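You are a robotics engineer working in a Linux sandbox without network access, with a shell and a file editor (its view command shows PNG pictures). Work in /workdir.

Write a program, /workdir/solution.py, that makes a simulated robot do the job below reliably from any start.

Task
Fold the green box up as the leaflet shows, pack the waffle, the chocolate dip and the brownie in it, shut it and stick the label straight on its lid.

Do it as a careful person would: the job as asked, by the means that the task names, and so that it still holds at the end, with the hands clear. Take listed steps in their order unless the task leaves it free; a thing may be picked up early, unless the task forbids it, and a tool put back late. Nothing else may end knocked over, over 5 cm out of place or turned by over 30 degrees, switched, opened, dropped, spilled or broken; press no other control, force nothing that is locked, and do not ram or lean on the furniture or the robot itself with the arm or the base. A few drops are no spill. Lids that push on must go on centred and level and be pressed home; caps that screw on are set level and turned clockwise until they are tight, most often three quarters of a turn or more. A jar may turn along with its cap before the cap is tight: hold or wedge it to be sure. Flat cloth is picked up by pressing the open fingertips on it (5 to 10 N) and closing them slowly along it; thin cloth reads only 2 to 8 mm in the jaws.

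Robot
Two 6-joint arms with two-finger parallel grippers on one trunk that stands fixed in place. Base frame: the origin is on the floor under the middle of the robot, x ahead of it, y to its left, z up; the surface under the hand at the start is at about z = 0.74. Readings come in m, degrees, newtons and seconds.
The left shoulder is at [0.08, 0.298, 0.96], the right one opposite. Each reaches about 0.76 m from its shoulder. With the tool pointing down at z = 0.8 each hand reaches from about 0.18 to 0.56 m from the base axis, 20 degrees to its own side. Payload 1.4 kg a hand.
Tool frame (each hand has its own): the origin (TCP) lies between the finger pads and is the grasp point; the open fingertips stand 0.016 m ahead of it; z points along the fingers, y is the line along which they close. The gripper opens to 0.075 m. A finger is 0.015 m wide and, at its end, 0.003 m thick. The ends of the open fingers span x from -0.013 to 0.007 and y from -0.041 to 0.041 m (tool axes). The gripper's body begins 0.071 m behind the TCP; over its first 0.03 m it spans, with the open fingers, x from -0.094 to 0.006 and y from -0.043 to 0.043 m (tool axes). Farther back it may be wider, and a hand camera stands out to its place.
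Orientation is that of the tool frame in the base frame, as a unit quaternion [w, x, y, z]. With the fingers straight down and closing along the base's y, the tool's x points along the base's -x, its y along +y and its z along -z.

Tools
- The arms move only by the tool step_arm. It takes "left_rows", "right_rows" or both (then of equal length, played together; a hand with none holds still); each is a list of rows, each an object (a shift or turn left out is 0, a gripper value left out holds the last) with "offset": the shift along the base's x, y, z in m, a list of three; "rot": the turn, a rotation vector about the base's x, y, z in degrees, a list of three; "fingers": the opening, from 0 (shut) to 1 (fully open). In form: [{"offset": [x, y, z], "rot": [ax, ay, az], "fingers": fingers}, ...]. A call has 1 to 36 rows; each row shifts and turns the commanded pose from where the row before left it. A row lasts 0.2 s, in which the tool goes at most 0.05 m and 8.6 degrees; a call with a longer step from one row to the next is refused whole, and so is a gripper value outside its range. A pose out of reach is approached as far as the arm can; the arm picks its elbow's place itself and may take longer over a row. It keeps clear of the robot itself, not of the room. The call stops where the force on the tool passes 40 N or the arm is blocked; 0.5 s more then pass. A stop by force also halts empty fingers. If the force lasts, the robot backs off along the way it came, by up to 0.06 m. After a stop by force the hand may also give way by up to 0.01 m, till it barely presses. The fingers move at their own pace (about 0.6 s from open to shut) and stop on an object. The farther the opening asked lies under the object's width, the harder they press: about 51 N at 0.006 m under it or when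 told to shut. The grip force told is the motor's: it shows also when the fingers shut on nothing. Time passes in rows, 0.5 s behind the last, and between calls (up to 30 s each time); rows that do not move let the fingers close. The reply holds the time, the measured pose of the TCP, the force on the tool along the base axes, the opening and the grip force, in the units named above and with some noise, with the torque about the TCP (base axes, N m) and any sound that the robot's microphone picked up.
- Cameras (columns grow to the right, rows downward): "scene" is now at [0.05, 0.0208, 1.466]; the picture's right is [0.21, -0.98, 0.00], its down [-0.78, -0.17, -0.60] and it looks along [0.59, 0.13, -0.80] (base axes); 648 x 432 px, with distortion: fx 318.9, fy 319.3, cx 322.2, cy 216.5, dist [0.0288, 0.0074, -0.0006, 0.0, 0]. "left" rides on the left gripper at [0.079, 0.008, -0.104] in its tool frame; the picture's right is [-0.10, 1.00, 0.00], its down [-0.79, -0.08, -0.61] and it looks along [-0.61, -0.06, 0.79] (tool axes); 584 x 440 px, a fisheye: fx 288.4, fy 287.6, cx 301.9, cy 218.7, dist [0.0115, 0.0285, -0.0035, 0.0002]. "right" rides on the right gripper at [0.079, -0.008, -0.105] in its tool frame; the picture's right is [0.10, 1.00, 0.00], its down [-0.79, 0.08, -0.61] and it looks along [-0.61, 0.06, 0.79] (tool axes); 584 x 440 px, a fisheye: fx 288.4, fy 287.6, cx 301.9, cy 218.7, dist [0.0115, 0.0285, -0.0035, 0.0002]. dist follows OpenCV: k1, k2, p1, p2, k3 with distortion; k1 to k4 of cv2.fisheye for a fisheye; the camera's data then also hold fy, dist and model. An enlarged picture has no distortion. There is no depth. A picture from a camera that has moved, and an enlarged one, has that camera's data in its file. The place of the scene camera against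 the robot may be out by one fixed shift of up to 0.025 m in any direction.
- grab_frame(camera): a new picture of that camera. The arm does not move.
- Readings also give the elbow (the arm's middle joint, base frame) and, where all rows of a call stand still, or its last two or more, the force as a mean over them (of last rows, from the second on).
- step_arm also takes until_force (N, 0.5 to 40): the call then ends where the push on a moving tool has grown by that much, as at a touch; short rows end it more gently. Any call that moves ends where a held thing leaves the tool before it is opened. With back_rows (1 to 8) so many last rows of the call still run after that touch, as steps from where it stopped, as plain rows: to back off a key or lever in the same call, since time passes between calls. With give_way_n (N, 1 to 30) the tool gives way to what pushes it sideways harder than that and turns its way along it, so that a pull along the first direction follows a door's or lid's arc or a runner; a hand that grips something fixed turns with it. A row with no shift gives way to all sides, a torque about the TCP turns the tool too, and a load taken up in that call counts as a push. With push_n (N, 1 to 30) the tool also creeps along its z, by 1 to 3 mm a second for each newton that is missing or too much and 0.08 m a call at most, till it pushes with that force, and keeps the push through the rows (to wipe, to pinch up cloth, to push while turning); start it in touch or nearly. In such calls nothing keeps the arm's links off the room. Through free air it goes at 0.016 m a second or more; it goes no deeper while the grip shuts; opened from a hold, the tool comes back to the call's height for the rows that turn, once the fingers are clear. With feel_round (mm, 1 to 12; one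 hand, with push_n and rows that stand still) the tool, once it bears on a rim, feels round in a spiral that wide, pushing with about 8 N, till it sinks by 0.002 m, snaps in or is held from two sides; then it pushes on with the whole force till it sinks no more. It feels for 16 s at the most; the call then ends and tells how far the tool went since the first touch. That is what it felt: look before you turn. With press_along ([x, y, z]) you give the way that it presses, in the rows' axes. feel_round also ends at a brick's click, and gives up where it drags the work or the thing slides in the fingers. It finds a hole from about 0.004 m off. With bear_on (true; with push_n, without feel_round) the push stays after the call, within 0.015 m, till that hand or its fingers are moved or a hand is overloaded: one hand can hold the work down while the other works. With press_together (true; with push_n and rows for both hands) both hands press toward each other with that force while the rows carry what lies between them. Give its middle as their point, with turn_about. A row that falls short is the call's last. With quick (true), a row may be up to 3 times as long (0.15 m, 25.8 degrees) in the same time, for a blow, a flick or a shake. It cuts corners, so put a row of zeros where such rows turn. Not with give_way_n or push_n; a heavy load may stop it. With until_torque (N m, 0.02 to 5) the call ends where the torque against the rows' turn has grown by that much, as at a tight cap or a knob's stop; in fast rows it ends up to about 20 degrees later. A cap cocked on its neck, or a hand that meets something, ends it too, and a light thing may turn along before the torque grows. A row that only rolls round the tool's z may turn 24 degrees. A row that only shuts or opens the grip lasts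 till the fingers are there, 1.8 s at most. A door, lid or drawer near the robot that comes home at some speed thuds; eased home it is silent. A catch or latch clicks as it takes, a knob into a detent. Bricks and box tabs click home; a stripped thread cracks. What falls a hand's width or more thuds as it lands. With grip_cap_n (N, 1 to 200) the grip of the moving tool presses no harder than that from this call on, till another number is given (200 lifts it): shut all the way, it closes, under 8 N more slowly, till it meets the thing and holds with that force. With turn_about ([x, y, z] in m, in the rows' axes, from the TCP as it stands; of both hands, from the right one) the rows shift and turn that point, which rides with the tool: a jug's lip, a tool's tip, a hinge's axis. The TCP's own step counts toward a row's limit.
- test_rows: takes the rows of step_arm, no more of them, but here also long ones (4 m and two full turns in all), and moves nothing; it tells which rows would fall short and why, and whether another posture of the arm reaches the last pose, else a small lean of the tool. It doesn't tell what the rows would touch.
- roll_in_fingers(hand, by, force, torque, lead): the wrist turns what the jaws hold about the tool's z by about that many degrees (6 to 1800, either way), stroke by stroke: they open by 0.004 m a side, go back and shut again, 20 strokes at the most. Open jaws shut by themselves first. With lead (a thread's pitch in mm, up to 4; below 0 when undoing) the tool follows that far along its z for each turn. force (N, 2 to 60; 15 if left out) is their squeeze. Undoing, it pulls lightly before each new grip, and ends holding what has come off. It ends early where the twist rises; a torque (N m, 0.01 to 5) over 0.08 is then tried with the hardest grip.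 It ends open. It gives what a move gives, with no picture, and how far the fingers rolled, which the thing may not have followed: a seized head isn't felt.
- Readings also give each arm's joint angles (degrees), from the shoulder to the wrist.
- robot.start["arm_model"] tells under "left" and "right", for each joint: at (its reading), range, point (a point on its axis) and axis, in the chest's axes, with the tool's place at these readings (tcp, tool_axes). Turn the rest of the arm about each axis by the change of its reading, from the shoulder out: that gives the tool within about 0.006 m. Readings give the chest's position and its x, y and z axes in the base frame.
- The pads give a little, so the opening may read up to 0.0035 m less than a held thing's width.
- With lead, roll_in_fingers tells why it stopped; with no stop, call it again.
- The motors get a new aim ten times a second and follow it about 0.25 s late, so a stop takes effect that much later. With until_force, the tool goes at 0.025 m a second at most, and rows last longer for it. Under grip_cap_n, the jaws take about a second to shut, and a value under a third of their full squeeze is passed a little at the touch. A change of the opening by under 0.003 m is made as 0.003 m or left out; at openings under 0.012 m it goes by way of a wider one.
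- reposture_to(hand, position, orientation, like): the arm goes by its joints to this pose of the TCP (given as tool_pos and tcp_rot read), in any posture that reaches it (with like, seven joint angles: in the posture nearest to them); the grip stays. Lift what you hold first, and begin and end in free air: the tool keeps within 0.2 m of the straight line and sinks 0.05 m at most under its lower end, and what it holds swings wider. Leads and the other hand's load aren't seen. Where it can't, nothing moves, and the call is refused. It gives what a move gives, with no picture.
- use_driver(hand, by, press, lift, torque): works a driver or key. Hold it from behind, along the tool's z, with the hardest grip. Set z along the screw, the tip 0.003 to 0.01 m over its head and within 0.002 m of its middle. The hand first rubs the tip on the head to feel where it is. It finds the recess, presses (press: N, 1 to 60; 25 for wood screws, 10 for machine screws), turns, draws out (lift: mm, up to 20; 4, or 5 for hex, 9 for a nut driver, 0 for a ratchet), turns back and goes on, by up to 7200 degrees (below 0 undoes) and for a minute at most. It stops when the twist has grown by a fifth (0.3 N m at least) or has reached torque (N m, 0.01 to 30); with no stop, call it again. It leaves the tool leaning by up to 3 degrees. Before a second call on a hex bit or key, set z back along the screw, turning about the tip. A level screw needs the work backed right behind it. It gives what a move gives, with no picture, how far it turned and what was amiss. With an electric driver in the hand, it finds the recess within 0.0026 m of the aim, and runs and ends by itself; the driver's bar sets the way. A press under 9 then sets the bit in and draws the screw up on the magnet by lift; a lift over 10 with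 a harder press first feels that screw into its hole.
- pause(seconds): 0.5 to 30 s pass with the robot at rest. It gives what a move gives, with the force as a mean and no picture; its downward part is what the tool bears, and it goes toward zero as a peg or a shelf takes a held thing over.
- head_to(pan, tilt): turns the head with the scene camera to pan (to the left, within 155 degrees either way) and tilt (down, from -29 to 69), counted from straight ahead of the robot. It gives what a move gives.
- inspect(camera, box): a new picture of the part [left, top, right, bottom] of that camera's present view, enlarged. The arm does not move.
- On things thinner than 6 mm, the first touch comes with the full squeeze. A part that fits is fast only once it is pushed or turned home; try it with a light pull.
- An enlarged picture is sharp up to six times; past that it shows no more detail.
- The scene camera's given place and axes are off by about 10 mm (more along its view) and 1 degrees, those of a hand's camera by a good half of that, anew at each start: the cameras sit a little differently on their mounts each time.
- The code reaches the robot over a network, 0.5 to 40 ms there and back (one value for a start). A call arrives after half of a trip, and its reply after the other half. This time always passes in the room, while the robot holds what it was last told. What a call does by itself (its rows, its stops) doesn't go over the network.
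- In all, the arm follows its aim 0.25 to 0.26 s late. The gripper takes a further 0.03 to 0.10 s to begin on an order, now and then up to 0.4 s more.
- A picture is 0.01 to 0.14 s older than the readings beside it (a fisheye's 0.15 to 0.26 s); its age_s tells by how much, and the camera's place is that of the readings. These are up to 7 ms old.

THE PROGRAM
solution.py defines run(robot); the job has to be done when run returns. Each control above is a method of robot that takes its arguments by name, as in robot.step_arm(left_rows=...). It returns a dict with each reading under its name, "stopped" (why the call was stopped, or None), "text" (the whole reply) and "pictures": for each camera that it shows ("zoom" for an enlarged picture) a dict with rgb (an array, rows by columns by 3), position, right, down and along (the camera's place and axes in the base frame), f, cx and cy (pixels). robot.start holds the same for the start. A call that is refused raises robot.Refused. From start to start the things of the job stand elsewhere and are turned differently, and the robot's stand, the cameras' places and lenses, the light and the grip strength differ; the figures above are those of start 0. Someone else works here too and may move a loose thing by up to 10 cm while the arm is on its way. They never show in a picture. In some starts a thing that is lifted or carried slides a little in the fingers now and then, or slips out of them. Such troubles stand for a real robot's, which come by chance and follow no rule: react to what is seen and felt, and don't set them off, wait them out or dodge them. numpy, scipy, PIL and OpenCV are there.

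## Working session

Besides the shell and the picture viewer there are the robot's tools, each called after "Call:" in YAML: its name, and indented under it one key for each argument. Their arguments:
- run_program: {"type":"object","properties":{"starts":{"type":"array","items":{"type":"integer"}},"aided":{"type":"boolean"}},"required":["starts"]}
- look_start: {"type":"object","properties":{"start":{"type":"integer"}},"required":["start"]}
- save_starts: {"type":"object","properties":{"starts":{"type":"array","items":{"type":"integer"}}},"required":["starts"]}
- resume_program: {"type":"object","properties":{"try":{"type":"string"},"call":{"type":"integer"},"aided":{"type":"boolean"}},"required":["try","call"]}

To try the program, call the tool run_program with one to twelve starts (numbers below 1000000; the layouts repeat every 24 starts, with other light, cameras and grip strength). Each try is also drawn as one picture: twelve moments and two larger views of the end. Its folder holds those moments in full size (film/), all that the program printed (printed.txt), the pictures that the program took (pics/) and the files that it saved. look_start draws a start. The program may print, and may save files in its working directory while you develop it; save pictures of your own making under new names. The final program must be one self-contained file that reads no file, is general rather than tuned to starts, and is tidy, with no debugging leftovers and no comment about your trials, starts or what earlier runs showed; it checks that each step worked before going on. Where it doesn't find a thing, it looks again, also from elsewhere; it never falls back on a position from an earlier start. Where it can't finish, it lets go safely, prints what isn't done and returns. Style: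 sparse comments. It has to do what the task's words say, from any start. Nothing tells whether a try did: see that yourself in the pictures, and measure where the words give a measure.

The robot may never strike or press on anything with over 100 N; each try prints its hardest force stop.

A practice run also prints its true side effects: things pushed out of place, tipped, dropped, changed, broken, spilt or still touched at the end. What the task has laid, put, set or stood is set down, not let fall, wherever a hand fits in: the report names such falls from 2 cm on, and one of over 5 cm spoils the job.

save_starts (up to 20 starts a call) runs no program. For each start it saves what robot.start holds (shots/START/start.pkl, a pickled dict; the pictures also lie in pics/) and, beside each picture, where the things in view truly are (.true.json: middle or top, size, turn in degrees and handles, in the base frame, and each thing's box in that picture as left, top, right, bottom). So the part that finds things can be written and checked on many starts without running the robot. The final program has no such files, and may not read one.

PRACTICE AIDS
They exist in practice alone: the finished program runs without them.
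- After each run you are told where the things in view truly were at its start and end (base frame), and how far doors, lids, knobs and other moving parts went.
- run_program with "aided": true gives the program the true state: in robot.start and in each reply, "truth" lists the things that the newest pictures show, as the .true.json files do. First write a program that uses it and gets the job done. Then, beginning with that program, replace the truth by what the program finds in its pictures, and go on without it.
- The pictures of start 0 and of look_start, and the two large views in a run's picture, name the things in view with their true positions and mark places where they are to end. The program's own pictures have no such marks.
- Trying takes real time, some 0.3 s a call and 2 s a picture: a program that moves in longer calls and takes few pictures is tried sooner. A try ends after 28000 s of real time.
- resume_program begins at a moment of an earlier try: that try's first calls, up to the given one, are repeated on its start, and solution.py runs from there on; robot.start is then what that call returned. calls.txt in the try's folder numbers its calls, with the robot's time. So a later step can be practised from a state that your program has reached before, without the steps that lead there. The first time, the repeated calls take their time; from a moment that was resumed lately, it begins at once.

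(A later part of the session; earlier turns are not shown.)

```bash
cd /workdir && sed -n '/^\[260\]/,/== lock_sides/p' runs/089_start123/log.txt | grep look | cut -c1-200; echo; grep -h "look.*!" runs/089_start*/log.txt | grep -v "tuck=1[0-9][0-9]/" | grep -v "look lid" | cut -c1-150 | head -40; for d in runs/089_start*; do echo -n "${d:14}: "; grep -E "dragged|look" $d/log.txt | awk '/dragged/{gsub(/[\[\]]/,""); m=($3>$4)?$3:$4; printf "%d ",m; p=1; next} p{printf "| "; p=0}'; echo; done
```

```text
[260] look front,fearL,fearR [421, 44] -90  F=68/68 feL=12 beL=98/95 feR=94/0!  1369/288 
[276] look front,fearL,fearR [421, 44] -90  F=94/94 feL=-44 beL=98 feR=-42/-43  1639/18 
[286] look fearL [421, 44] -90  F=82 feL=95/91 beL=98 feR=-43  1643/28 
[300] look outerL topL [421, 43] -90  F=82 feL=94 beL=97 oL=33/34 tL=30 feR=-43  1642/26 
[313] look  [421, 43] -90  F=82 feL=95/91 beL=97 oL=30/34 tL=30/26 feR=-43  1383/25 
[327] look bearR [421, 43] -90  F=82 feL=95/91 beL=97 oL=31 tL=30/26 feR=-43 beR=96/96  1256/105 
[339] look fearR [421, 43] -90  F=75 feL=95/91 beL=97 oL=31 tL=30/26 feR=93/91 beR=96  1247/129 
[353] look outerR topR [421, 42] -90  F=75 feL=94/91 beL=97 oL=32 tL=30/26 feR=94/91 beR=97 tR=21  1269/116 
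[364] look outerR topR [422, 43] -90  F=75 feL=95/91 beL=97 oL=32 tL=30/26 feR=93 beR=96 oR=34/35 tR=28  1228/127 
[372] look front,fearL,fearR [422, 43] -90  F=84/84 feL=95/91 beL=97 oL=32 tL=30/26 feR=93/91 beR=96 oR=34 tR=29  1199/128 
[378] look front,fearL,fearR [422, 43] -90  F=84/85 feL=95/91 beL=97 oL=32 tL=30/26 feR=93/91 beR=96 oR=34 tR=29  1198/131 
[389] look front,fearL,fearR [422, 43] -90  F=86/87 feL=94/91 beL=97 oL=32 tL=30/26 feR=93/91 beR=96 oR=34 tR=29  1193/124 

[244] look bearR [427, 47] -88  F=83 feL=93 beL=97 oL=32 tL=29 feR=-45 beR=103/94!  1281/87 
[253] look fearR [427, 46] -88  F=76 feL=93 beL=97 oL=32 tL=29 feR=95/91 beR=103/94!  1290/104 
[267] look outerR topR [427, 47] -89  F=76 feL=93 beL=97 oL=32 tL=29 feR=94/91 beR=103/94!  1307/89 
[281] look outerR topR [427, 47] -89  F=76 feL=94 beL=97 oL=32 tL=30/26 feR=94 beR=104/94! oR=37/35 tR=22  1274/87 
[289] look front,fearL,fearR [427, 48] -89  F=85/84 feL=94/92 beL=97 oL=32 tL=31/26 feR=93/91 beR=104/94! oR=37 tR=22  1238/90 
[299] look  [427, 47] -89  F=86 feL=93 beL=98 oL=33 tL=27 feR=93 beR=104/94! oR=37 tR=22  1262/28 
[624] look  [461, 12] -104  lid=3 wL=88 wR=123/89!  650/83 
[628] look  [439, 22] -91  lid=2 wL=88 wR=123/89!  767/83 
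[290] look bearR [429, 44] -92  F=82 feL=94 beL=98 oL=33 tL=35/30 feR=-46/-43 beR=110/96!  1268/96 
[300] look fearR [429, 44] -92  F=75 feL=94 beL=98 oL=34 tL=34/30 feR=96/91 beR=111/96!  1237/140 
[314] look outerR topR [430, 43] -92 ERR[-1, -2, 0] F=75 feL=93 beL=98 oL=34 tL=34/30 feR=97/91 beR=111/96! tR=25  1225/152 
[325] look outerR topR [430, 43] -92 ERR[-1, -3, 0] F=75 feL=93 beL=98 oL=33 tL=34/30 feR=97/91 beR=111/96! oR=33/33 tR=32  1193/149 
[333] look front,fearL,fearR [430, 43] -92 ERR[-1, -2, 0] F=86/86 feL=93/92 beL=98 oL=34 tL=34/30 feR=95/91 beR=109/96! oR=33 tR=32  1159/143 
[343] look  [431, 43] -92 ERR[-1, -3, 0] F=86 feL=92 beL=97 oL=33 tL=34/30 feR=96/91 beR=109/96! oR=33 tR=32/25  1215/59 
[368] look back [431, 47] -91  F=87 B=78/77 feL=96/92 beL=97/107! oL=36/33 tL=34/30 feR=93 beR=110/96! oR=32 tR=30  1141/156 
[371] look back [430, 47] -91  F=86 B=94/92 lid=-2 feL=97/92 beL=97/107! oL=41/33 tL=34/30 feR=93 beR=110/96! oR=32 tR=30  1135/142 
[373] look back [430, 47] -91  F=86 B=88/86 feL=96/92 beL=97/108! oL=36/33 tL=32 feR=93 beR=111/95! oR=32 tR=31  1193/145 
[225] look bearR [426, 42] -90  F=77 feL=93 beL=94 oL=34 tL=32 feR=-45 beR=109/95!  1302/106 
[235] look fearR [425, 42] -90  F=76 feL=94/90 beL=94 oL=34 tL=32 feR=94/91 beR=109/95!  1290/128 
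[249] look outerR topR [425, 42] -90  F=76 feL=93 beL=94 oL=34 tL=32 feR=94/91 beR=110/95! tR=21  1292/120 
[260] look outerR topR [426, 42] -90  F=76 feL=94/90 beL=94 oL=34 tL=32 feR=94 beR=109/95! oR=32/33 tR=30  1253/126 
[268] look front,fearL,fearR [426, 42] -90  F=89/89 feL=93/90 beL=94 oL=34 tL=32 feR=93/91 beR=109/95! oR=33 tR=29  1204/142 
[279] look  [427, 42] -90  F=89 feL=92 beL=94 oL=35 tL=31 feR=94/91 beR=109/95! oR=31 tR=29  1253/60 
[301] look back [425, 43] -88  F=89 B=80/79 feL=94/90 beL=94/106! oL=35 tL=30 feR=92 beR=108/94! oR=32 tR=28  1164/157 
[304] look back [425, 43] -88  F=89 B=94/92 feL=94/90 beL=94/107! oL=35 tL=30 feR=94 beR=107/94! oR=32 tR=29  1155/138 
[306] look back [424, 42] -88  F=89 B=88/86 feL=94/90 beL=90/108! oL=35 tL=30 feR=93 beR=108/94! oR=32 tR=28  1195/168 
[260] look front,fearL,fearR [421, 44] -90  F=68/68 feL=12 beL=98/95 feR=94/0!  1369/288 
[298] look back [423, 117] -89  F=90 B=84/84 feL=97/92 beL=96/106! oL=31 tL=28 feR=91 beR=96 oR=32 tR=30  1280/91 
[311] look back [429, 82] -87  F=84 B=92/92 feL=94 beL=96/108! oL=32 tL=30/27 feR=87 beR=97 oR=29 tR=32  1308/165 
[313] look back [431, 83] -88  F=84 B=89/88 feL=94/91 beL=89/109! oL=32 tL=29 feR=73 beR=97 oR=28 tR=32  1409/178 
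[261] look bearR [426, 43] -89  F=83 feL=92 beL=95 oL=31 tL=28 feR=-46/-43 beR=112/95!  1232/92 
[273] look fearR [426, 43] -89  F=76 feL=92 beL=95 oL=32 tL=28 feR=96/91 beR=112/95!  1232/119 
[287] look outerR topR [426, 44] -89  F=77 feL=93 beL=95 oL=32 tL=28 feR=95/91 beR=112/95! oR=2/-0 tR=15  1249/109 
[298] look outerR topR [426, 44] -89  F=76 feL=93 beL=95 oL=31 tL=28 feR=95/91 beR=112/95! oR=23/21 tR=25  1243/100 
[306] look front,fearL,fearR [426, 44] -90  F=89/87 feL=93/91 beL=95 oL=31 tL=28 feR=93/91 beR=112/95! oR=24 tR=23  1197/97 
[316] look  [426, 44] -89  F=89 feL=92 beL=95 oL=33 tL=28 feR=94 beR=112/95! oR=24/21 tR=23  1208/43 
[336] look back [425, 44] -87  F=89 B=91/92 feL=94 beL=95/106! oL=33 tL=28 feR=92 beR=99/94 oR=24 tR=22  1325/85 
[338] look back [426, 44] -86  F=89 B=90/89 lid=-3 feL=95/91 beL=92/106! oL=34 tL=28 feR=92 beR=99/94 oR=22 tR=23  1390/74 
[371] look bearR [423, 46] -90  F=82 feL=94/91 beL=96 oL=26/32 tL=31/28 feR=-44 beR=109/95!  1258/90 
[383] look fearR [423, 46] -90  F=75 feL=95/91 beL=96 oL=26/32 tL=31/28 feR=94/91 beR=109/95!  1232/121 
110: 8 10 13 5 4 3 | 16 6 7 5 5 4 | 10 7 13 7 5 5 5 | 13 3 3 | 
111: 14 12 11 6 6 6 | 17 2 | 
117: 9 6 5 5 5 | 4 3 4 5 | 
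123: 27 19 12 11 11 | 15 8 7 7 | 11 4 4 4 | 
126: 16 11 16 4 4 2 | 16 13 10 8 8 8 | 18 12 13 8 7 6 6 | 11 2 | 
144: 25 4 4 3 | 11 5 5 4 | 
145: 17 14 6 6 5 5 4 | 15 3 | 
146: 12 10 9 8 8 | 5 4 3 2 | 
148: 14 12 6 5 4 4 | 11 6 6 5 | 
149: 14 7 6 6 | 4 4 2 | 
151: 12 5 5 4 | 
160: 21 25 36 | 19 33 | 16 27 43 | 18 15 6 5 3 3 | 12 3 3 | 12 1 | 
```

```bash
cd /workdir && cat src/35_see.py | sed -n 1,192p
```

```text
# ---------------------------------------------------------------- seeing the box

def owner_map():
    """Which panel each square millimetre of the blank belongs to."""
    owners = np.full((640, 640), -1, np.int16)
    for k, (_, _, _, outline) in enumerate(PANELS.values()):
        cv2.fillPoly(owners, [np.round((outline[:, :2] * 1000 + 320) * 8).astype(np.int32)], k, shift=3)
    return owners


OWNERS = owner_map()
EDGE_BESIDE = OWNERS[tuple(np.round((EDGE_POINT + 0.002 * EDGE_OUT)[:, 1::-1] * 1000 + 320).astype(int).T)]
HIDES_FOOD = np.array([name in ("front", "lid", "tuck") for name in PANELS])

# How far inside the card's edge the green ends, in pixels: where the brown cut shows, and elsewhere.
INSET = 0.45, -0.3
SWING = {"fron": (0, 120), "fear": (-80, 132), "bear": (0, 132), "back": (0, 94), "lid": (-20, 92), "tuck": (-28, 140),
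         "wing": (-8, 132), "oute": (0, 96), "topL": (0, 100), "topR": (0, 100), "inne": (0, 112)}


def ridge_points(view, gx, gy, where, least):
    """Places, to a fraction of a pixel, and directions of the steepest slopes."""
    strength = np.hypot(gx, gy)
    y, x = np.nonzero(where & (strength > least))
    p, n, here = np.c_[x, y].astype(float), np.c_[gx[y, x], gy[y, x]] / strength[y, x, None], strength[y, x]
    before, after = view.sample(strength, p - n), view.sample(strength, p + n)
    p = p + n * (0.5 * (before - after) / np.minimum(before - 2 * here + after, -1e-9))[:, None]
    return np.c_[p, n][(here >= before) & (here > after)]


def slopes(layer):
    return cv2.Sobel(layer, cv2.CV_32F, 1, 0) / 8, cv2.Sobel(layer, cv2.CV_32F, 0, 1) / 8


def halved(layer):
    return cv2.resize(layer.astype(np.float32), None, fx=0.5, fy=0.5, interpolation=cv2.INTER_AREA)


def balls_mask(view, centres, radii):
    mask = np.zeros(view.light.shape, np.uint8)
    depth = (centres - view.T[:3, 3]) @ view.T[:3, 2]
    for p, r in zip(view.project(centres[depth > 0.1]), (radii / depth)[depth > 0.1] * view.f[0]):
        cv2.circle(mask, tuple(int(v) for v in np.clip(p, -9999, 9999)), int(r), 1, -1)
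    return mask


class Sighting:
    """Fits the box's place and its creases' angles to one picture; masks tell where the arms or food may cover it."""

    SPACE = np.array([1, 1, 6, 6])

    def __init__(self, view, arms, food):
        self.view = view
        green = (view.greenness > 0.13).astype(np.uint8)
        covered, filled = (cv2.morphologyEx(mask & (1 - green), cv2.MORPH_OPEN, square(7)) for mask in (arms, food & (1 - arms)))
        self.free, self.bare = (1 - cv2.dilate(mask, square(5)) for mask in (covered, filled))
        deep = cv2.erode(green, square(5))
        shades = ridge_points(view, *slopes(np.log(view.light + 8)), deep > 0, 0.055)
        self.points = np.r_[ridge_points(view, *slopes(-np.clip(view.greenness, 0.03, 0.22)), self.free > deep, 0.022), shades, shades * [1, 1, -1, -1]]
        self.tree = cKDTree(self.points * self.SPACE)
        self.some = self.points[np.round(self.points[:, :2]).astype(int)[np.arange(len(self.points)), np.abs(self.points[:, 2:]).argmin(1)] % 3 == 0]
        self.evidence = halved((2.0 * cv2.morphologyEx(green, cv2.MORPH_CLOSE, square(5)) - 1) * (1 - (covered | filled)))
        self.contents = halved(filled * (view.light < 0.8 * view.grey))

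    def outline(self, B, angles, only=slice(None)):
        """The panels' poses, the camera's place in each, and points round the faces that are turned to it."""
        poses = np.array(list(panel_poses(B, angles).values()))
        eye = np.einsum("kji,kj->ki", poses[:, :3, :3], self.view.T[:3, 3] - poses[:, :3, 3])
        owner = EDGE_OWNER[only]
        local = EDGE_POINT[only] - np.outer(eye[owner, 2] < 0, [0, 0, CARD])
        return poses, eye, np.einsum("nij,nj->ni", poses[owner, :3, :3], local) + poses[owner, :3, 3]

    def silhouette(self, poses):
        """Masks of the whole box, and of the panels that hide the food."""
        masks = np.zeros((2, *self.evidence.shape), np.uint8)
        corners = self.view.project(np.concatenate([apply(T, panel[3]) for T, panel in zip(poses, PANELS.values())]))
        polygons = np.split(np.clip(corners * 4 - 2, -9999, 9999).astype(np.int32), np.cumsum([len(p[3]) for p in PANELS.values()])[:-1])
        for polygon, hides in zip(polygons, HIDES_FOOD):
            for mask in masks[:1 + int(hides)]:
                cv2.fillPoly(mask, [polygon], 1, shift=3)
        return masks

    def edges(self, B, angles):
        """The box's edges that should show: their numbers, pixels with outward directions, and lengths; also the panels' poses."""
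        poses, eye, P = self.outline(B, angles)
        i = np.nonzero(EDGE_CUT | (np.sum(poses[EDGE_OWNER, :3, 2] * poses[EDGE_BESIDE, :3, 2], 1) < 0.85))[0]
        local = (P[i] - poses[:, None, :3, 3]) @ poses[:, :3, :3] + [0, 0, CARD / 2]
        k, j = np.nonzero((local[..., 2] * eye[:, None, 2] < 0) & (np.abs(local[..., 2]) > CARD))
        A, C = local[k, j], eye[k]
        x, y = np.clip((A + (C - A) * (A[:, 2:] / (A[:, 2:] - C[:, 2:])))[:, :2] * 1000 + 320.5, 0, 639).astype(int).T
        i = np.delete(i, j[OWNERS[y, x] == k])
        sight = eye[EDGE_OWNER[i]] - EDGE_POINT[i]
        striped = EDGE_CUT[i] & (np.sum(sight * EDGE_OUT[i], 1) > 0)
        out = EDGE_OUT[i] - np.outer(np.sign(sight[:, 2]) * striped, [0, 0, 1])
        p, along, out = self.view.project(P[i] + 0.001 * np.einsum("nij,cnj->cni", poses[EDGE_OWNER[i], :3, :3], [0 * out, EDGE_ALONG[i], out]))
        n = (along - p)[:, ::-1] * [-1, 1]
        length = np.linalg.norm(n, axis=1) + 1e-9
        n *= (np.sign(np.sum(n * (out - p), 1)) / length)[:, None]
        x, y = np.clip(p + 0.5, 0, self.view.size - 1).astype(int).T
        ok = self.view.within(p) & (self.free[y, x] > 0) & ((self.bare[y, x] > 0) | HIDES_FOOD[EDGE_OWNER[i]])
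        return i[ok], np.c_[p - n * np.where(striped, *INSET)[:, None], n][ok], length[ok], poses

    def score(self, B, angles, blur):
        """How much of the picture's edges and green this shape explains, less what it would show and isn't there."""
        i, model, length, poses = self.edges(B, angles)
        if len(i) < 10:
            return -1e4
        missing = 1 - np.exp(-0.5 * (self.tree.query(model * self.SPACE, distance_upper_bound=4 * blur)[0] / (blur + 0.7)) ** 2)
        d, k = cKDTree(model * self.SPACE).query(self.some * self.SPACE, distance_upper_bound=3.5 + 2 * blur)
        seen, k = self.some[np.isfinite(d)], k[np.isfinite(d)]
        explained = np.exp(-0.5 * (np.sum((seen - model[k])[:, :2] * model[k, 2:], 1) / blur) ** 2)
        whole, cover = self.silhouette(poses)
        return (3 * explained.sum() - 5 * (missing * length) @ np.where(EDGE_CUT[i], 0.6, 0.15)
                + 0.5 * cv2.sumElems(self.evidence * whole - self.contents * cover)[0])

    def locate(self, B, angles, reach=40, turns=range(-18, 19, 3)):
        """The box's rough place, by its green alone."""
        best, padded = (-np.inf, B), np.pad(self.evidence, reach)
        for turn in turns:
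            turned = slid(B, [0, 0, np.radians(turn)])
            match = cv2.matchTemplate(padded, self.silhouette(panel_poses(turned, angles).values())[0].astype(np.float32), cv2.TM_CCORR)
            _, most, _, spot = cv2.minMaxLoc(match)
            middle = self.view.project(B[:3, 3])
            a, b = self.view.on_plane([middle, middle + 2 * (np.array(spot) - reach)], TABLE)
            best = max(best, (most - abs(turn), shifted(turned, b - a)), key=lambda b: b[0])
        return best[1]

    def refine(self, B, angles, loose, reaches):
        """Draws the model's edges onto the picture's; `loose` tells for each crease by how much it may be off."""
        names, given = list(loose), np.array([angles[name] for name in loose])
        x, spread = np.zeros(3 + len(names)), np.r_[20, 20, 10, list(loose.values())]

        def shape(x):
            return slid(B, x[:3] * [0.001, 0.001, np.pi / 180]), {**angles, **dict(zip(names, given + x[3:]))}

        for reach in reaches:
            i, model, length, _ = self.edges(*shape(x))
            d, k = self.tree.query(model * self.SPACE, distance_upper_bound=reach + 1.5)
            ok = np.isfinite(d)
            i, model, length = i[ok], model[ok], length[ok]
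            error = np.sum((self.points[k[ok]] - model)[:, :2] * model[:, 2:], 1)
            now, *moved = (self.view.project(self.outline(*shape(x + dx), i)[2]) for dx in np.r_[[0 * x], 0.02 * np.eye(len(x))])
            J = np.clip(np.sum((moved - now) * model[:, 2:], -1).T / 0.02, -12, 12)
            weight = 0.3 * length * np.where(EDGE_CUT[i], 1, 0.5) / (1 + (2.5 * error / reach) ** 2)
            x += np.linalg.solve(J.T * weight @ J + np.diag(spread ** -2.0), J.T * weight @ error - x / spread ** 2)
        return shape(x)

    def search(self, B, angles, names, loose, trust=12):
        """The best angles for these creases, out of their whole swing; the present ones have a lead of `trust`."""
        steps = {"back": [2], "lid tuck": [3, 7]}.get(" ".join(names)) or {1: [4], 2: [6, 10], 3: [8, 14, 22]}[len(names)]
        tries = np.array([[angles[name] for name in names], *product(*(np.arange(*SWING[name[:4]], step) for name, step in zip(names, steps)))])
        scores = np.array([self.score(B, {**angles, **dict(zip(names, row))}, 1.5 + len(names)) for row in tries])
        found = []
        for k in range(4):
            row = tries[scores.argmax() if k else 0]
            scores[(np.abs(tries - row) <= np.multiply(steps, 1.6 if k else 0.5)).all(1)] = -np.inf
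            shape = self.refine(B, {**angles, **dict(zip(names, row))}, {name: 25 if name in names else loose[name] for name in loose}, (6, 4, 2.5))
            found.append((self.score(*shape, 1.2) + trust * (k == 0), shape))
        return max(found, key=lambda f: f[0])[1]

    def doubt(self, B, angles):
        """For each panel, the length of its cut edges that show in the picture and of those that fail to."""
        i, model, length, _ = self.edges(B, angles)
        there = self.tree.query(model * self.SPACE)[0] < 3
        return {name: [5 * length[EDGE_CUT[i] & (EDGE_OWNER[i] == k) & (there == t)].sum() for t in (True, False)] for k, name in enumerate(PANELS)}

    def follow(self, B, angles, groups, locked):
        """The shape nearest to this one. The creases in `groups` have been worked on; other bent ones may have given a little."""
        bent = " ".join(groups) + " lid" * int(angles["back"] > 45)
        loose = {name: 3.0 for name in CREASES if name not in locked and (abs(angles[name]) > 6 or name in bent)}
        B, angles = self.refine(B, angles, {}, (8, 5, 3))
        for names in groups:
            B, angles = self.search(B, angles, names.split(), loose)
        B, angles = self.refine(B, angles, loose, (4, 2.5))
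        for name in CREASES:
            there, missing = self.doubt(B, angles)[name]
            if name not in locked and not name.startswith(("top", "inner")) and missing > 15 + 0.4 * there:
                loose[name] = 3.0
                B, angles = self.search(B, angles, [name], loose, 40)
        return self.refine(B, angles, {name: 2.0 if name.startswith(("top", "inner")) else 6.0 for name in loose}, (2.5, 2))

    def fit(self, B, angles, groups, locked):
        """The box's place and angles, and the length of its edges that then show and that fail to."""
        best = self.follow(B, angles, groups, locked)
        changes = [{}] + [{names.split()[0]: w, "rocked": False} for names in groups[:1] for w in (25.0, 55.0, 88.0)]
        if not locked & {"outerL", "outerR"} and (angles["back"] > 6 or "back" in groups):
            changes.insert(1, {"back": 28.0 if "back" in groups else angles["back"], "rocked": not angles.get("rocked")})
        for guess in ({**angles, **change} for change in changes):
            there, missing = np.sum(list(self.doubt(*best).values()), 0)
            if missing > 0.15 * there:
                best = max(best, self.follow(self.locate(B, guess), guess, groups, locked), key=lambda shape: self.score(*shape, 1.2))
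        return *best, *np.sum(list(self.doubt(*best).values()), 0)
```

```bash
cd /workdir && for d in runs/08[5-9]_start*; do x=$(grep -h "close label" $d/log.txt | sed -e 's/.*close label //' -e 's/  */ /g' | tr '\n' '|'); [ -n "$x" ] && echo "${d:5:3} ${d:14}: $x"; done; sed -n '/^\[1[234][0-9]\]/p' runs/089_start151/log.txt | cut -c1-200; sed -n '/== pack_food/,/== fold_wings/p' runs/089_start160/log.txt | grep -v "look\|route" | cut -c1-210
```

```text
085 64: 0.74 [-4. 0. -0.] 0.5|0.17 [ 23. -13. 2.] -0.5|
085 71: 0.92 [-4. -7. -1.] 1.1|0.23 [23. 23. 0.] -0.5|
086 76: 0.74 [-5. -6. 5.] 1.2|0.16 [ 25. -16. 1.] -0.5|
086 77: 0.71 [-1. 1. -7.] -0.5|0.00 [-14. 26. 1.] 1.1|
086 84: 0.74 [-2. -3. 2.] 0.7|0.14 [ 24. -28. -1.] 0.3|
086 86: 0.27 [-11. -0. -3.] 2.5|0.23 [-10. 2. -5.] 2.5|0.02 [14. 29. 1.] 2.4|
086 87: 1.05 [-8. -3. 4.] 1.5|0.27 [ 29. -10. 2.] 0.4|
087 104: 0.96 [ -5. -10. 6.] 0.8|0.23 [18. 30. 0.] 0.2|
087 88: 0.77 [-6. -5. 3.] 1.4|0.14 [ 22. -20. 2.] -1.1|
087 89: 0.87 [-6. -2. 3.] 0.4|0.18 [ 13. -30. -0.] 0.0|
087 90: 1.03 [-0. 2. 1.] 0.3|0.29 [ 23. -17. 1.] -0.2|
087 94: 0.77 [-5. -6. 0.] 0.6|0.21 [28. 14. 1.] -0.1|
087 95: 0.79 [-8. -5. 1.] 1.1|0.19 [22. 23. -0.] 0.2|
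087 96: 0.62 [-4. -3. -5.] 1.2|0.03 [-8. 25. 2.] 0.5|
088 108: 0.91 [-3. -3. 4.] 0.8|0.14 [ 26. -27. -9.] 4.1|
088 109: 0.55 [-1. 2. -3.] 0.5|0.54 [-2. 0. -2.] 0.8|0.84 [-2. -2. -0.] 0.6|0.22 [ 24. -22. -1.] -0.7|
088 115: 0.87 [-8. -2. 7.] 0.7|0.26 [ 27. -26. -6.] 0.7|
088 116: 1.00 [-6. -1. 2.] -0.0|0.31 [ 23. -16. 1.] -0.5|
088 128: 0.84 [-6. -6. 3.] 0.5|0.18 [15. 30. 2.] 0.1|
088 131: 0.79 [-7. -9. -0.] -0.1|0.23 [13. 32. 2.] 0.6|
088 143: 0.71 [-9. -7. -1.] 1.2|0.24 [25. 17. 0.] 0.0|
089 110: 0.30 [-8. 2. -5.] 0.6|0.29 [-8. 2. -5.] 1.0|0.30 [-8. 1. -7.] 0.6|0.31 [-9. 0. -6.] 0.5|0.85 [-6. -3. 1.] 0.8|0.34 [ 27. -20. 1.] 0.1|
089 111: 0.80 [-5. -3. 2.] 1.4|0.29 [ 27. -21. 0.] 0.4|
089 117: 1.00 [-8. -4. 5.] 0.7|0.21 [ 31. 28. -13.] -1.0|
089 123: 0.65 [-2. -2. 1.] 0.3|0.16 [ 23. -12. -0.] -0.3|
089 126: 0.51 [-8. 3. -3.] 1.0|0.09 [ -4. -15. 0.] -0.6|
089 144: 0.58 [-2. -1. -4.] 1.2|0.00 [-19. 24. 2.] 1.7|
089 145: 0.64 [-2. 4. -0.] -0.3|0.03 [14. 22. 1.] 0.1|
089 146: 0.72 [-1. -6. 4.] -0.2|0.04 [-1. 25. -1.] -1.3|
089 148: 1.02 [-3. -3. 3.] 1.0|0.21 [ 23. -14. -0.] -0.6|
089 151: 0.87 [-5. -3. 3.] -0.0|0.22 [27. -1. 3.] -0.6|
[128] gripped brownie w[759, 313, 749],55,t0 c[402, 512, 748],-163,t0 b[602, 548, 748],14,t0 l[537, -223, 815],-90,t0 l tip [-423.9  173.7    1.9] err [ 0.3 -0.6 -2.8] F [ 2. -4.  3.] g2.5 w39
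[135] set down w[759, 313, 749],55,t0 c[402, 512, 748],-163,t0 b[521, 531, 749],17,t0 l[537, -223, 815],-90,t0 l tip [-407.2   91.8    4.1] err [ 0.4 -1.7 -0.6] F [ 1. -0.  1.] g3.5 w39
[139] look  [421, 130] -91   2190/8 
[140] survey w[758, 310],54 e1/1 c[402, 507],-1 e4/0 b[520, 526],17 e5/-1 l[529, -222],-91 e3/1 packed
[140] trying there is no free place for the brownie
[148] look  [421, 130] -91   2190/8 
[149] survey w[758, 310],54 e1/1 c[402, 507],-1 e4/0 b[520, 526],17 e5/-1 l[529, -222],-91 e3/1 packed
[149] CKPT arrange call 149
[149] == fold_left cpu 41
[470] == pack_food cpu 57
[471] top 0.00 w[560, 372, 749],-31,t0 c[375, 432, 748],8,t0 b[316, 316, 748],173,t0 l[313, -264, 815],-103,t0
[473] survey w[561, 369],149 e5/1 c[378, 429],-2 e4/0 b[321, 315],-6 e3/-0 l[322, -262],-104 e3/1 packed
[476] close waffle 0.72 [ 1.  9. -5.] 0.6
[487] gripped waffle w[559, 371, 749],-31,t0 c[375, 432, 748],8,t0 b[316, 316, 748],173,t0 l[313, -264, 815],-103,t0 l tip [-293.8  215.3    4.6] err [ 2.3 -0.2  1.7] F [ 1.  2. -1.] g2.7 w48
[498] set down w[486, 39, 760],-70,t18 c[375, 432, 748],8,t0 b[316, 316, 748],173,t0 l[313, -264, 815],-103,t0 l tip [-8.3 25.  12.5] err [ 0.7  0.7 -0.4] F [-2. -2.  1.] g2.7 w48
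[501] pushed w[489, 39, 752],-70,t0 c[375, 432, 748],8,t0 b[316, 316, 748],173,t0 l[313, -264, 815],-103,t0 l tip [-13.1  21.4   9.4] err [-4.1 -0.9 -7.5] F [ 3.  2. -2.] g0.1 w49
[506] survey c[378, 429],-2 e4/0 b[321, 315],-6 e3/-0 l[322, -262],-104 e3/1 packed w
[507] top 63.42 w[489, 39, 752],-70,t0 c[375, 432, 748],8,t0 b[316, 316, 748],173,t0 l[313, -264, 815],-103,t0
[508] top 63.39 w[489, 39, 752],-70,t0 c[375, 432, 748],8,t0 b[316, 316, 748],173,t0 l[313, -264, 815],-103,t0
[510] survey c[378, 429],-2 e4/0 b[321, 315],-6 e3/-0 l[322, -262],-104 e3/1 packed w
[513] close chocolate dip 0.82 [-3.  7. -2.] 0.6
[521] gripped chocolate dip w[489, 39, 752],-70,t0 c[375, 431, 749],8,t0 b[316, 316, 748],173,t0 l[313, -264, 815],-103,t0 l tip [-420.    66.3    6.2] err [-0.1  2.6  0.3] F [ 1.  0. -0.] g2.6 w52
[523] STOPPED stopped in row 5 (left hand): the held thing left the tool; the commanded pose is now the measured one
[527] trying the food has slipped out or met something
[536] aim left [ 0.3 -0.1  1. ] 0.15
[538] survey c[387, 423],1 e4/0 b[321, 315],-6 e3/-0 l[322, -262],-104 e3/1 packed w
[541] close chocolate dip 0.82 [-2.  7. -2.] 1.1
[549] gripped chocolate dip w[489, 39, 752],-70,t0 c[383, 425, 749],11,t0 b[316, 316, 748],173,t0 l[313, -264, 815],-103,t0 l tip [-411.7   71.5    5.4] err [-1.2  1.6 -0.1] F [-0.  0.  0.] g2.7 w51
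[561] set down w[490, 40, 752],-69,t0 c[459, -28, 754],11,t6 b[316, 316, 748],173,t0 l[313, -264, 815],-103,t0 l tip [ 43.3 -19.9   8.3] err [ 0.1 -2.1 -0.4] F [-6. -3.  0.] g3.2 w51
[566] survey b[321, 315],-6 e3/-0 l[322, -262],-104 e3/1 packed c w
[567] top 72.23 w[490, 40, 752],-68,t0 c[458, -26, 751],11,t0 b[316, 316, 748],173,t0 l[313, -264, 815],-103,t0
[568] top 72.19 w[490, 40, 752],-68,t0 c[458, -26, 751],11,t0 b[316, 316, 748],173,t0 l[313, -264, 815],-103,t0
[570] survey b[321, 315],-6 e3/-0 l[322, -262],-104 e3/1 packed c w
[573] aim left [-0.9 -1.  -2. ] 0.3
[575] close brownie 0.79 [-2.  6. -3.] -0.5
[584] gripped brownie w[490, 40, 752],-68,t0 c[458, -26, 751],11,t0 b[319, 315, 748],173,t0 l[313, -264, 815],-103,t0 l tip [-334.8  -30.4    5.1] err [-0.9  1.7  1.4] F [-0. -0.  0.] g3.3 w57
[586] STOPPED stopped in row 5 (left hand): the held thing left the tool; the commanded pose is now the measured one
[590] trying the food has slipped out or met something
[599] aim left [-0.1 -1.2 -0.8] 0.28
[601] survey b[323, 314],-5 e2/-1 l[322, -262],-104 e3/1 packed c w
[604] aim left [-0.3  2.  -0. ] 0.3
[606] close brownie 0.80 [-0. -1. -4.] -0.2
[615] gripped brownie w[490, 40, 752],-68,t0 c[458, -26, 751],11,t0 b[322, 314, 748],173,t0 l[313, -264, 815],-103,t0 l tip [-331.2  -28.9    6.9] err [0.7 1.8 3.2] F [ 1.  1. -0.] g3.9 w56
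[627] set down w[492, 40, 752],-70,t0 c[458, -26, 751],11,t0 b[436, 46, 752],110,t0 l[313, -264, 815],-103,t0 l tip [-35.  -15.9   6.2] err [ 1.  -1.1  0.1] F [-3. -3.  1.] g3.9 w56
[632] survey l[322, -262],-104 e3/1 packed c b w
[633] top 84.53 w[492, 40, 752],-70,t0 c[458, -26, 751],11,t0 b[436, 46, 751],110,t0 l[313, -264, 815],-103,t0
[633] CKPT pack_food call 633
[633] == fold_wings cpu 70
```

```bash
cd /workdir; for b in src_bak_0{50,60,70,80}; do [ -f $b/70_lid.py ] && grep -n "for lid, roll" $b/70_lid.py | cut -c1-200; done; cat tmp/ed.py
```

```text
100:        for lid, roll, wider, newtons in ((69, 20, 0.04, 3), (72, 42, 0.046, 4), (77, 70, 0.05, 5), (88, 88, 0.04, 7)):
106:        for lid, roll, wider, newtons in ((69, 20, 0.04, 3), (72, 42, 0.046, 4), (77, 70, 0.05, 5), (88, 88, 0.04, 7)):
def sub(f,a,b,n=1):
    f='/workdir/src/'+f if '/' not in f else f
    s=open(f).read(); assert s.count(a)>=1,(f,a); assert n==0 or s.count(a)==1,('many',f,a); open(f,'w').write(s.replace(a,b))
def between_(f,a,b,new):
    f='/workdir/src/'+f if '/' not in f else f
    s=open(f).read(); i=s.index(a); k=s.index(b,i+len(a)) if b else len(s); open(f,'w').write(s[:i]+new+s[k:])
```

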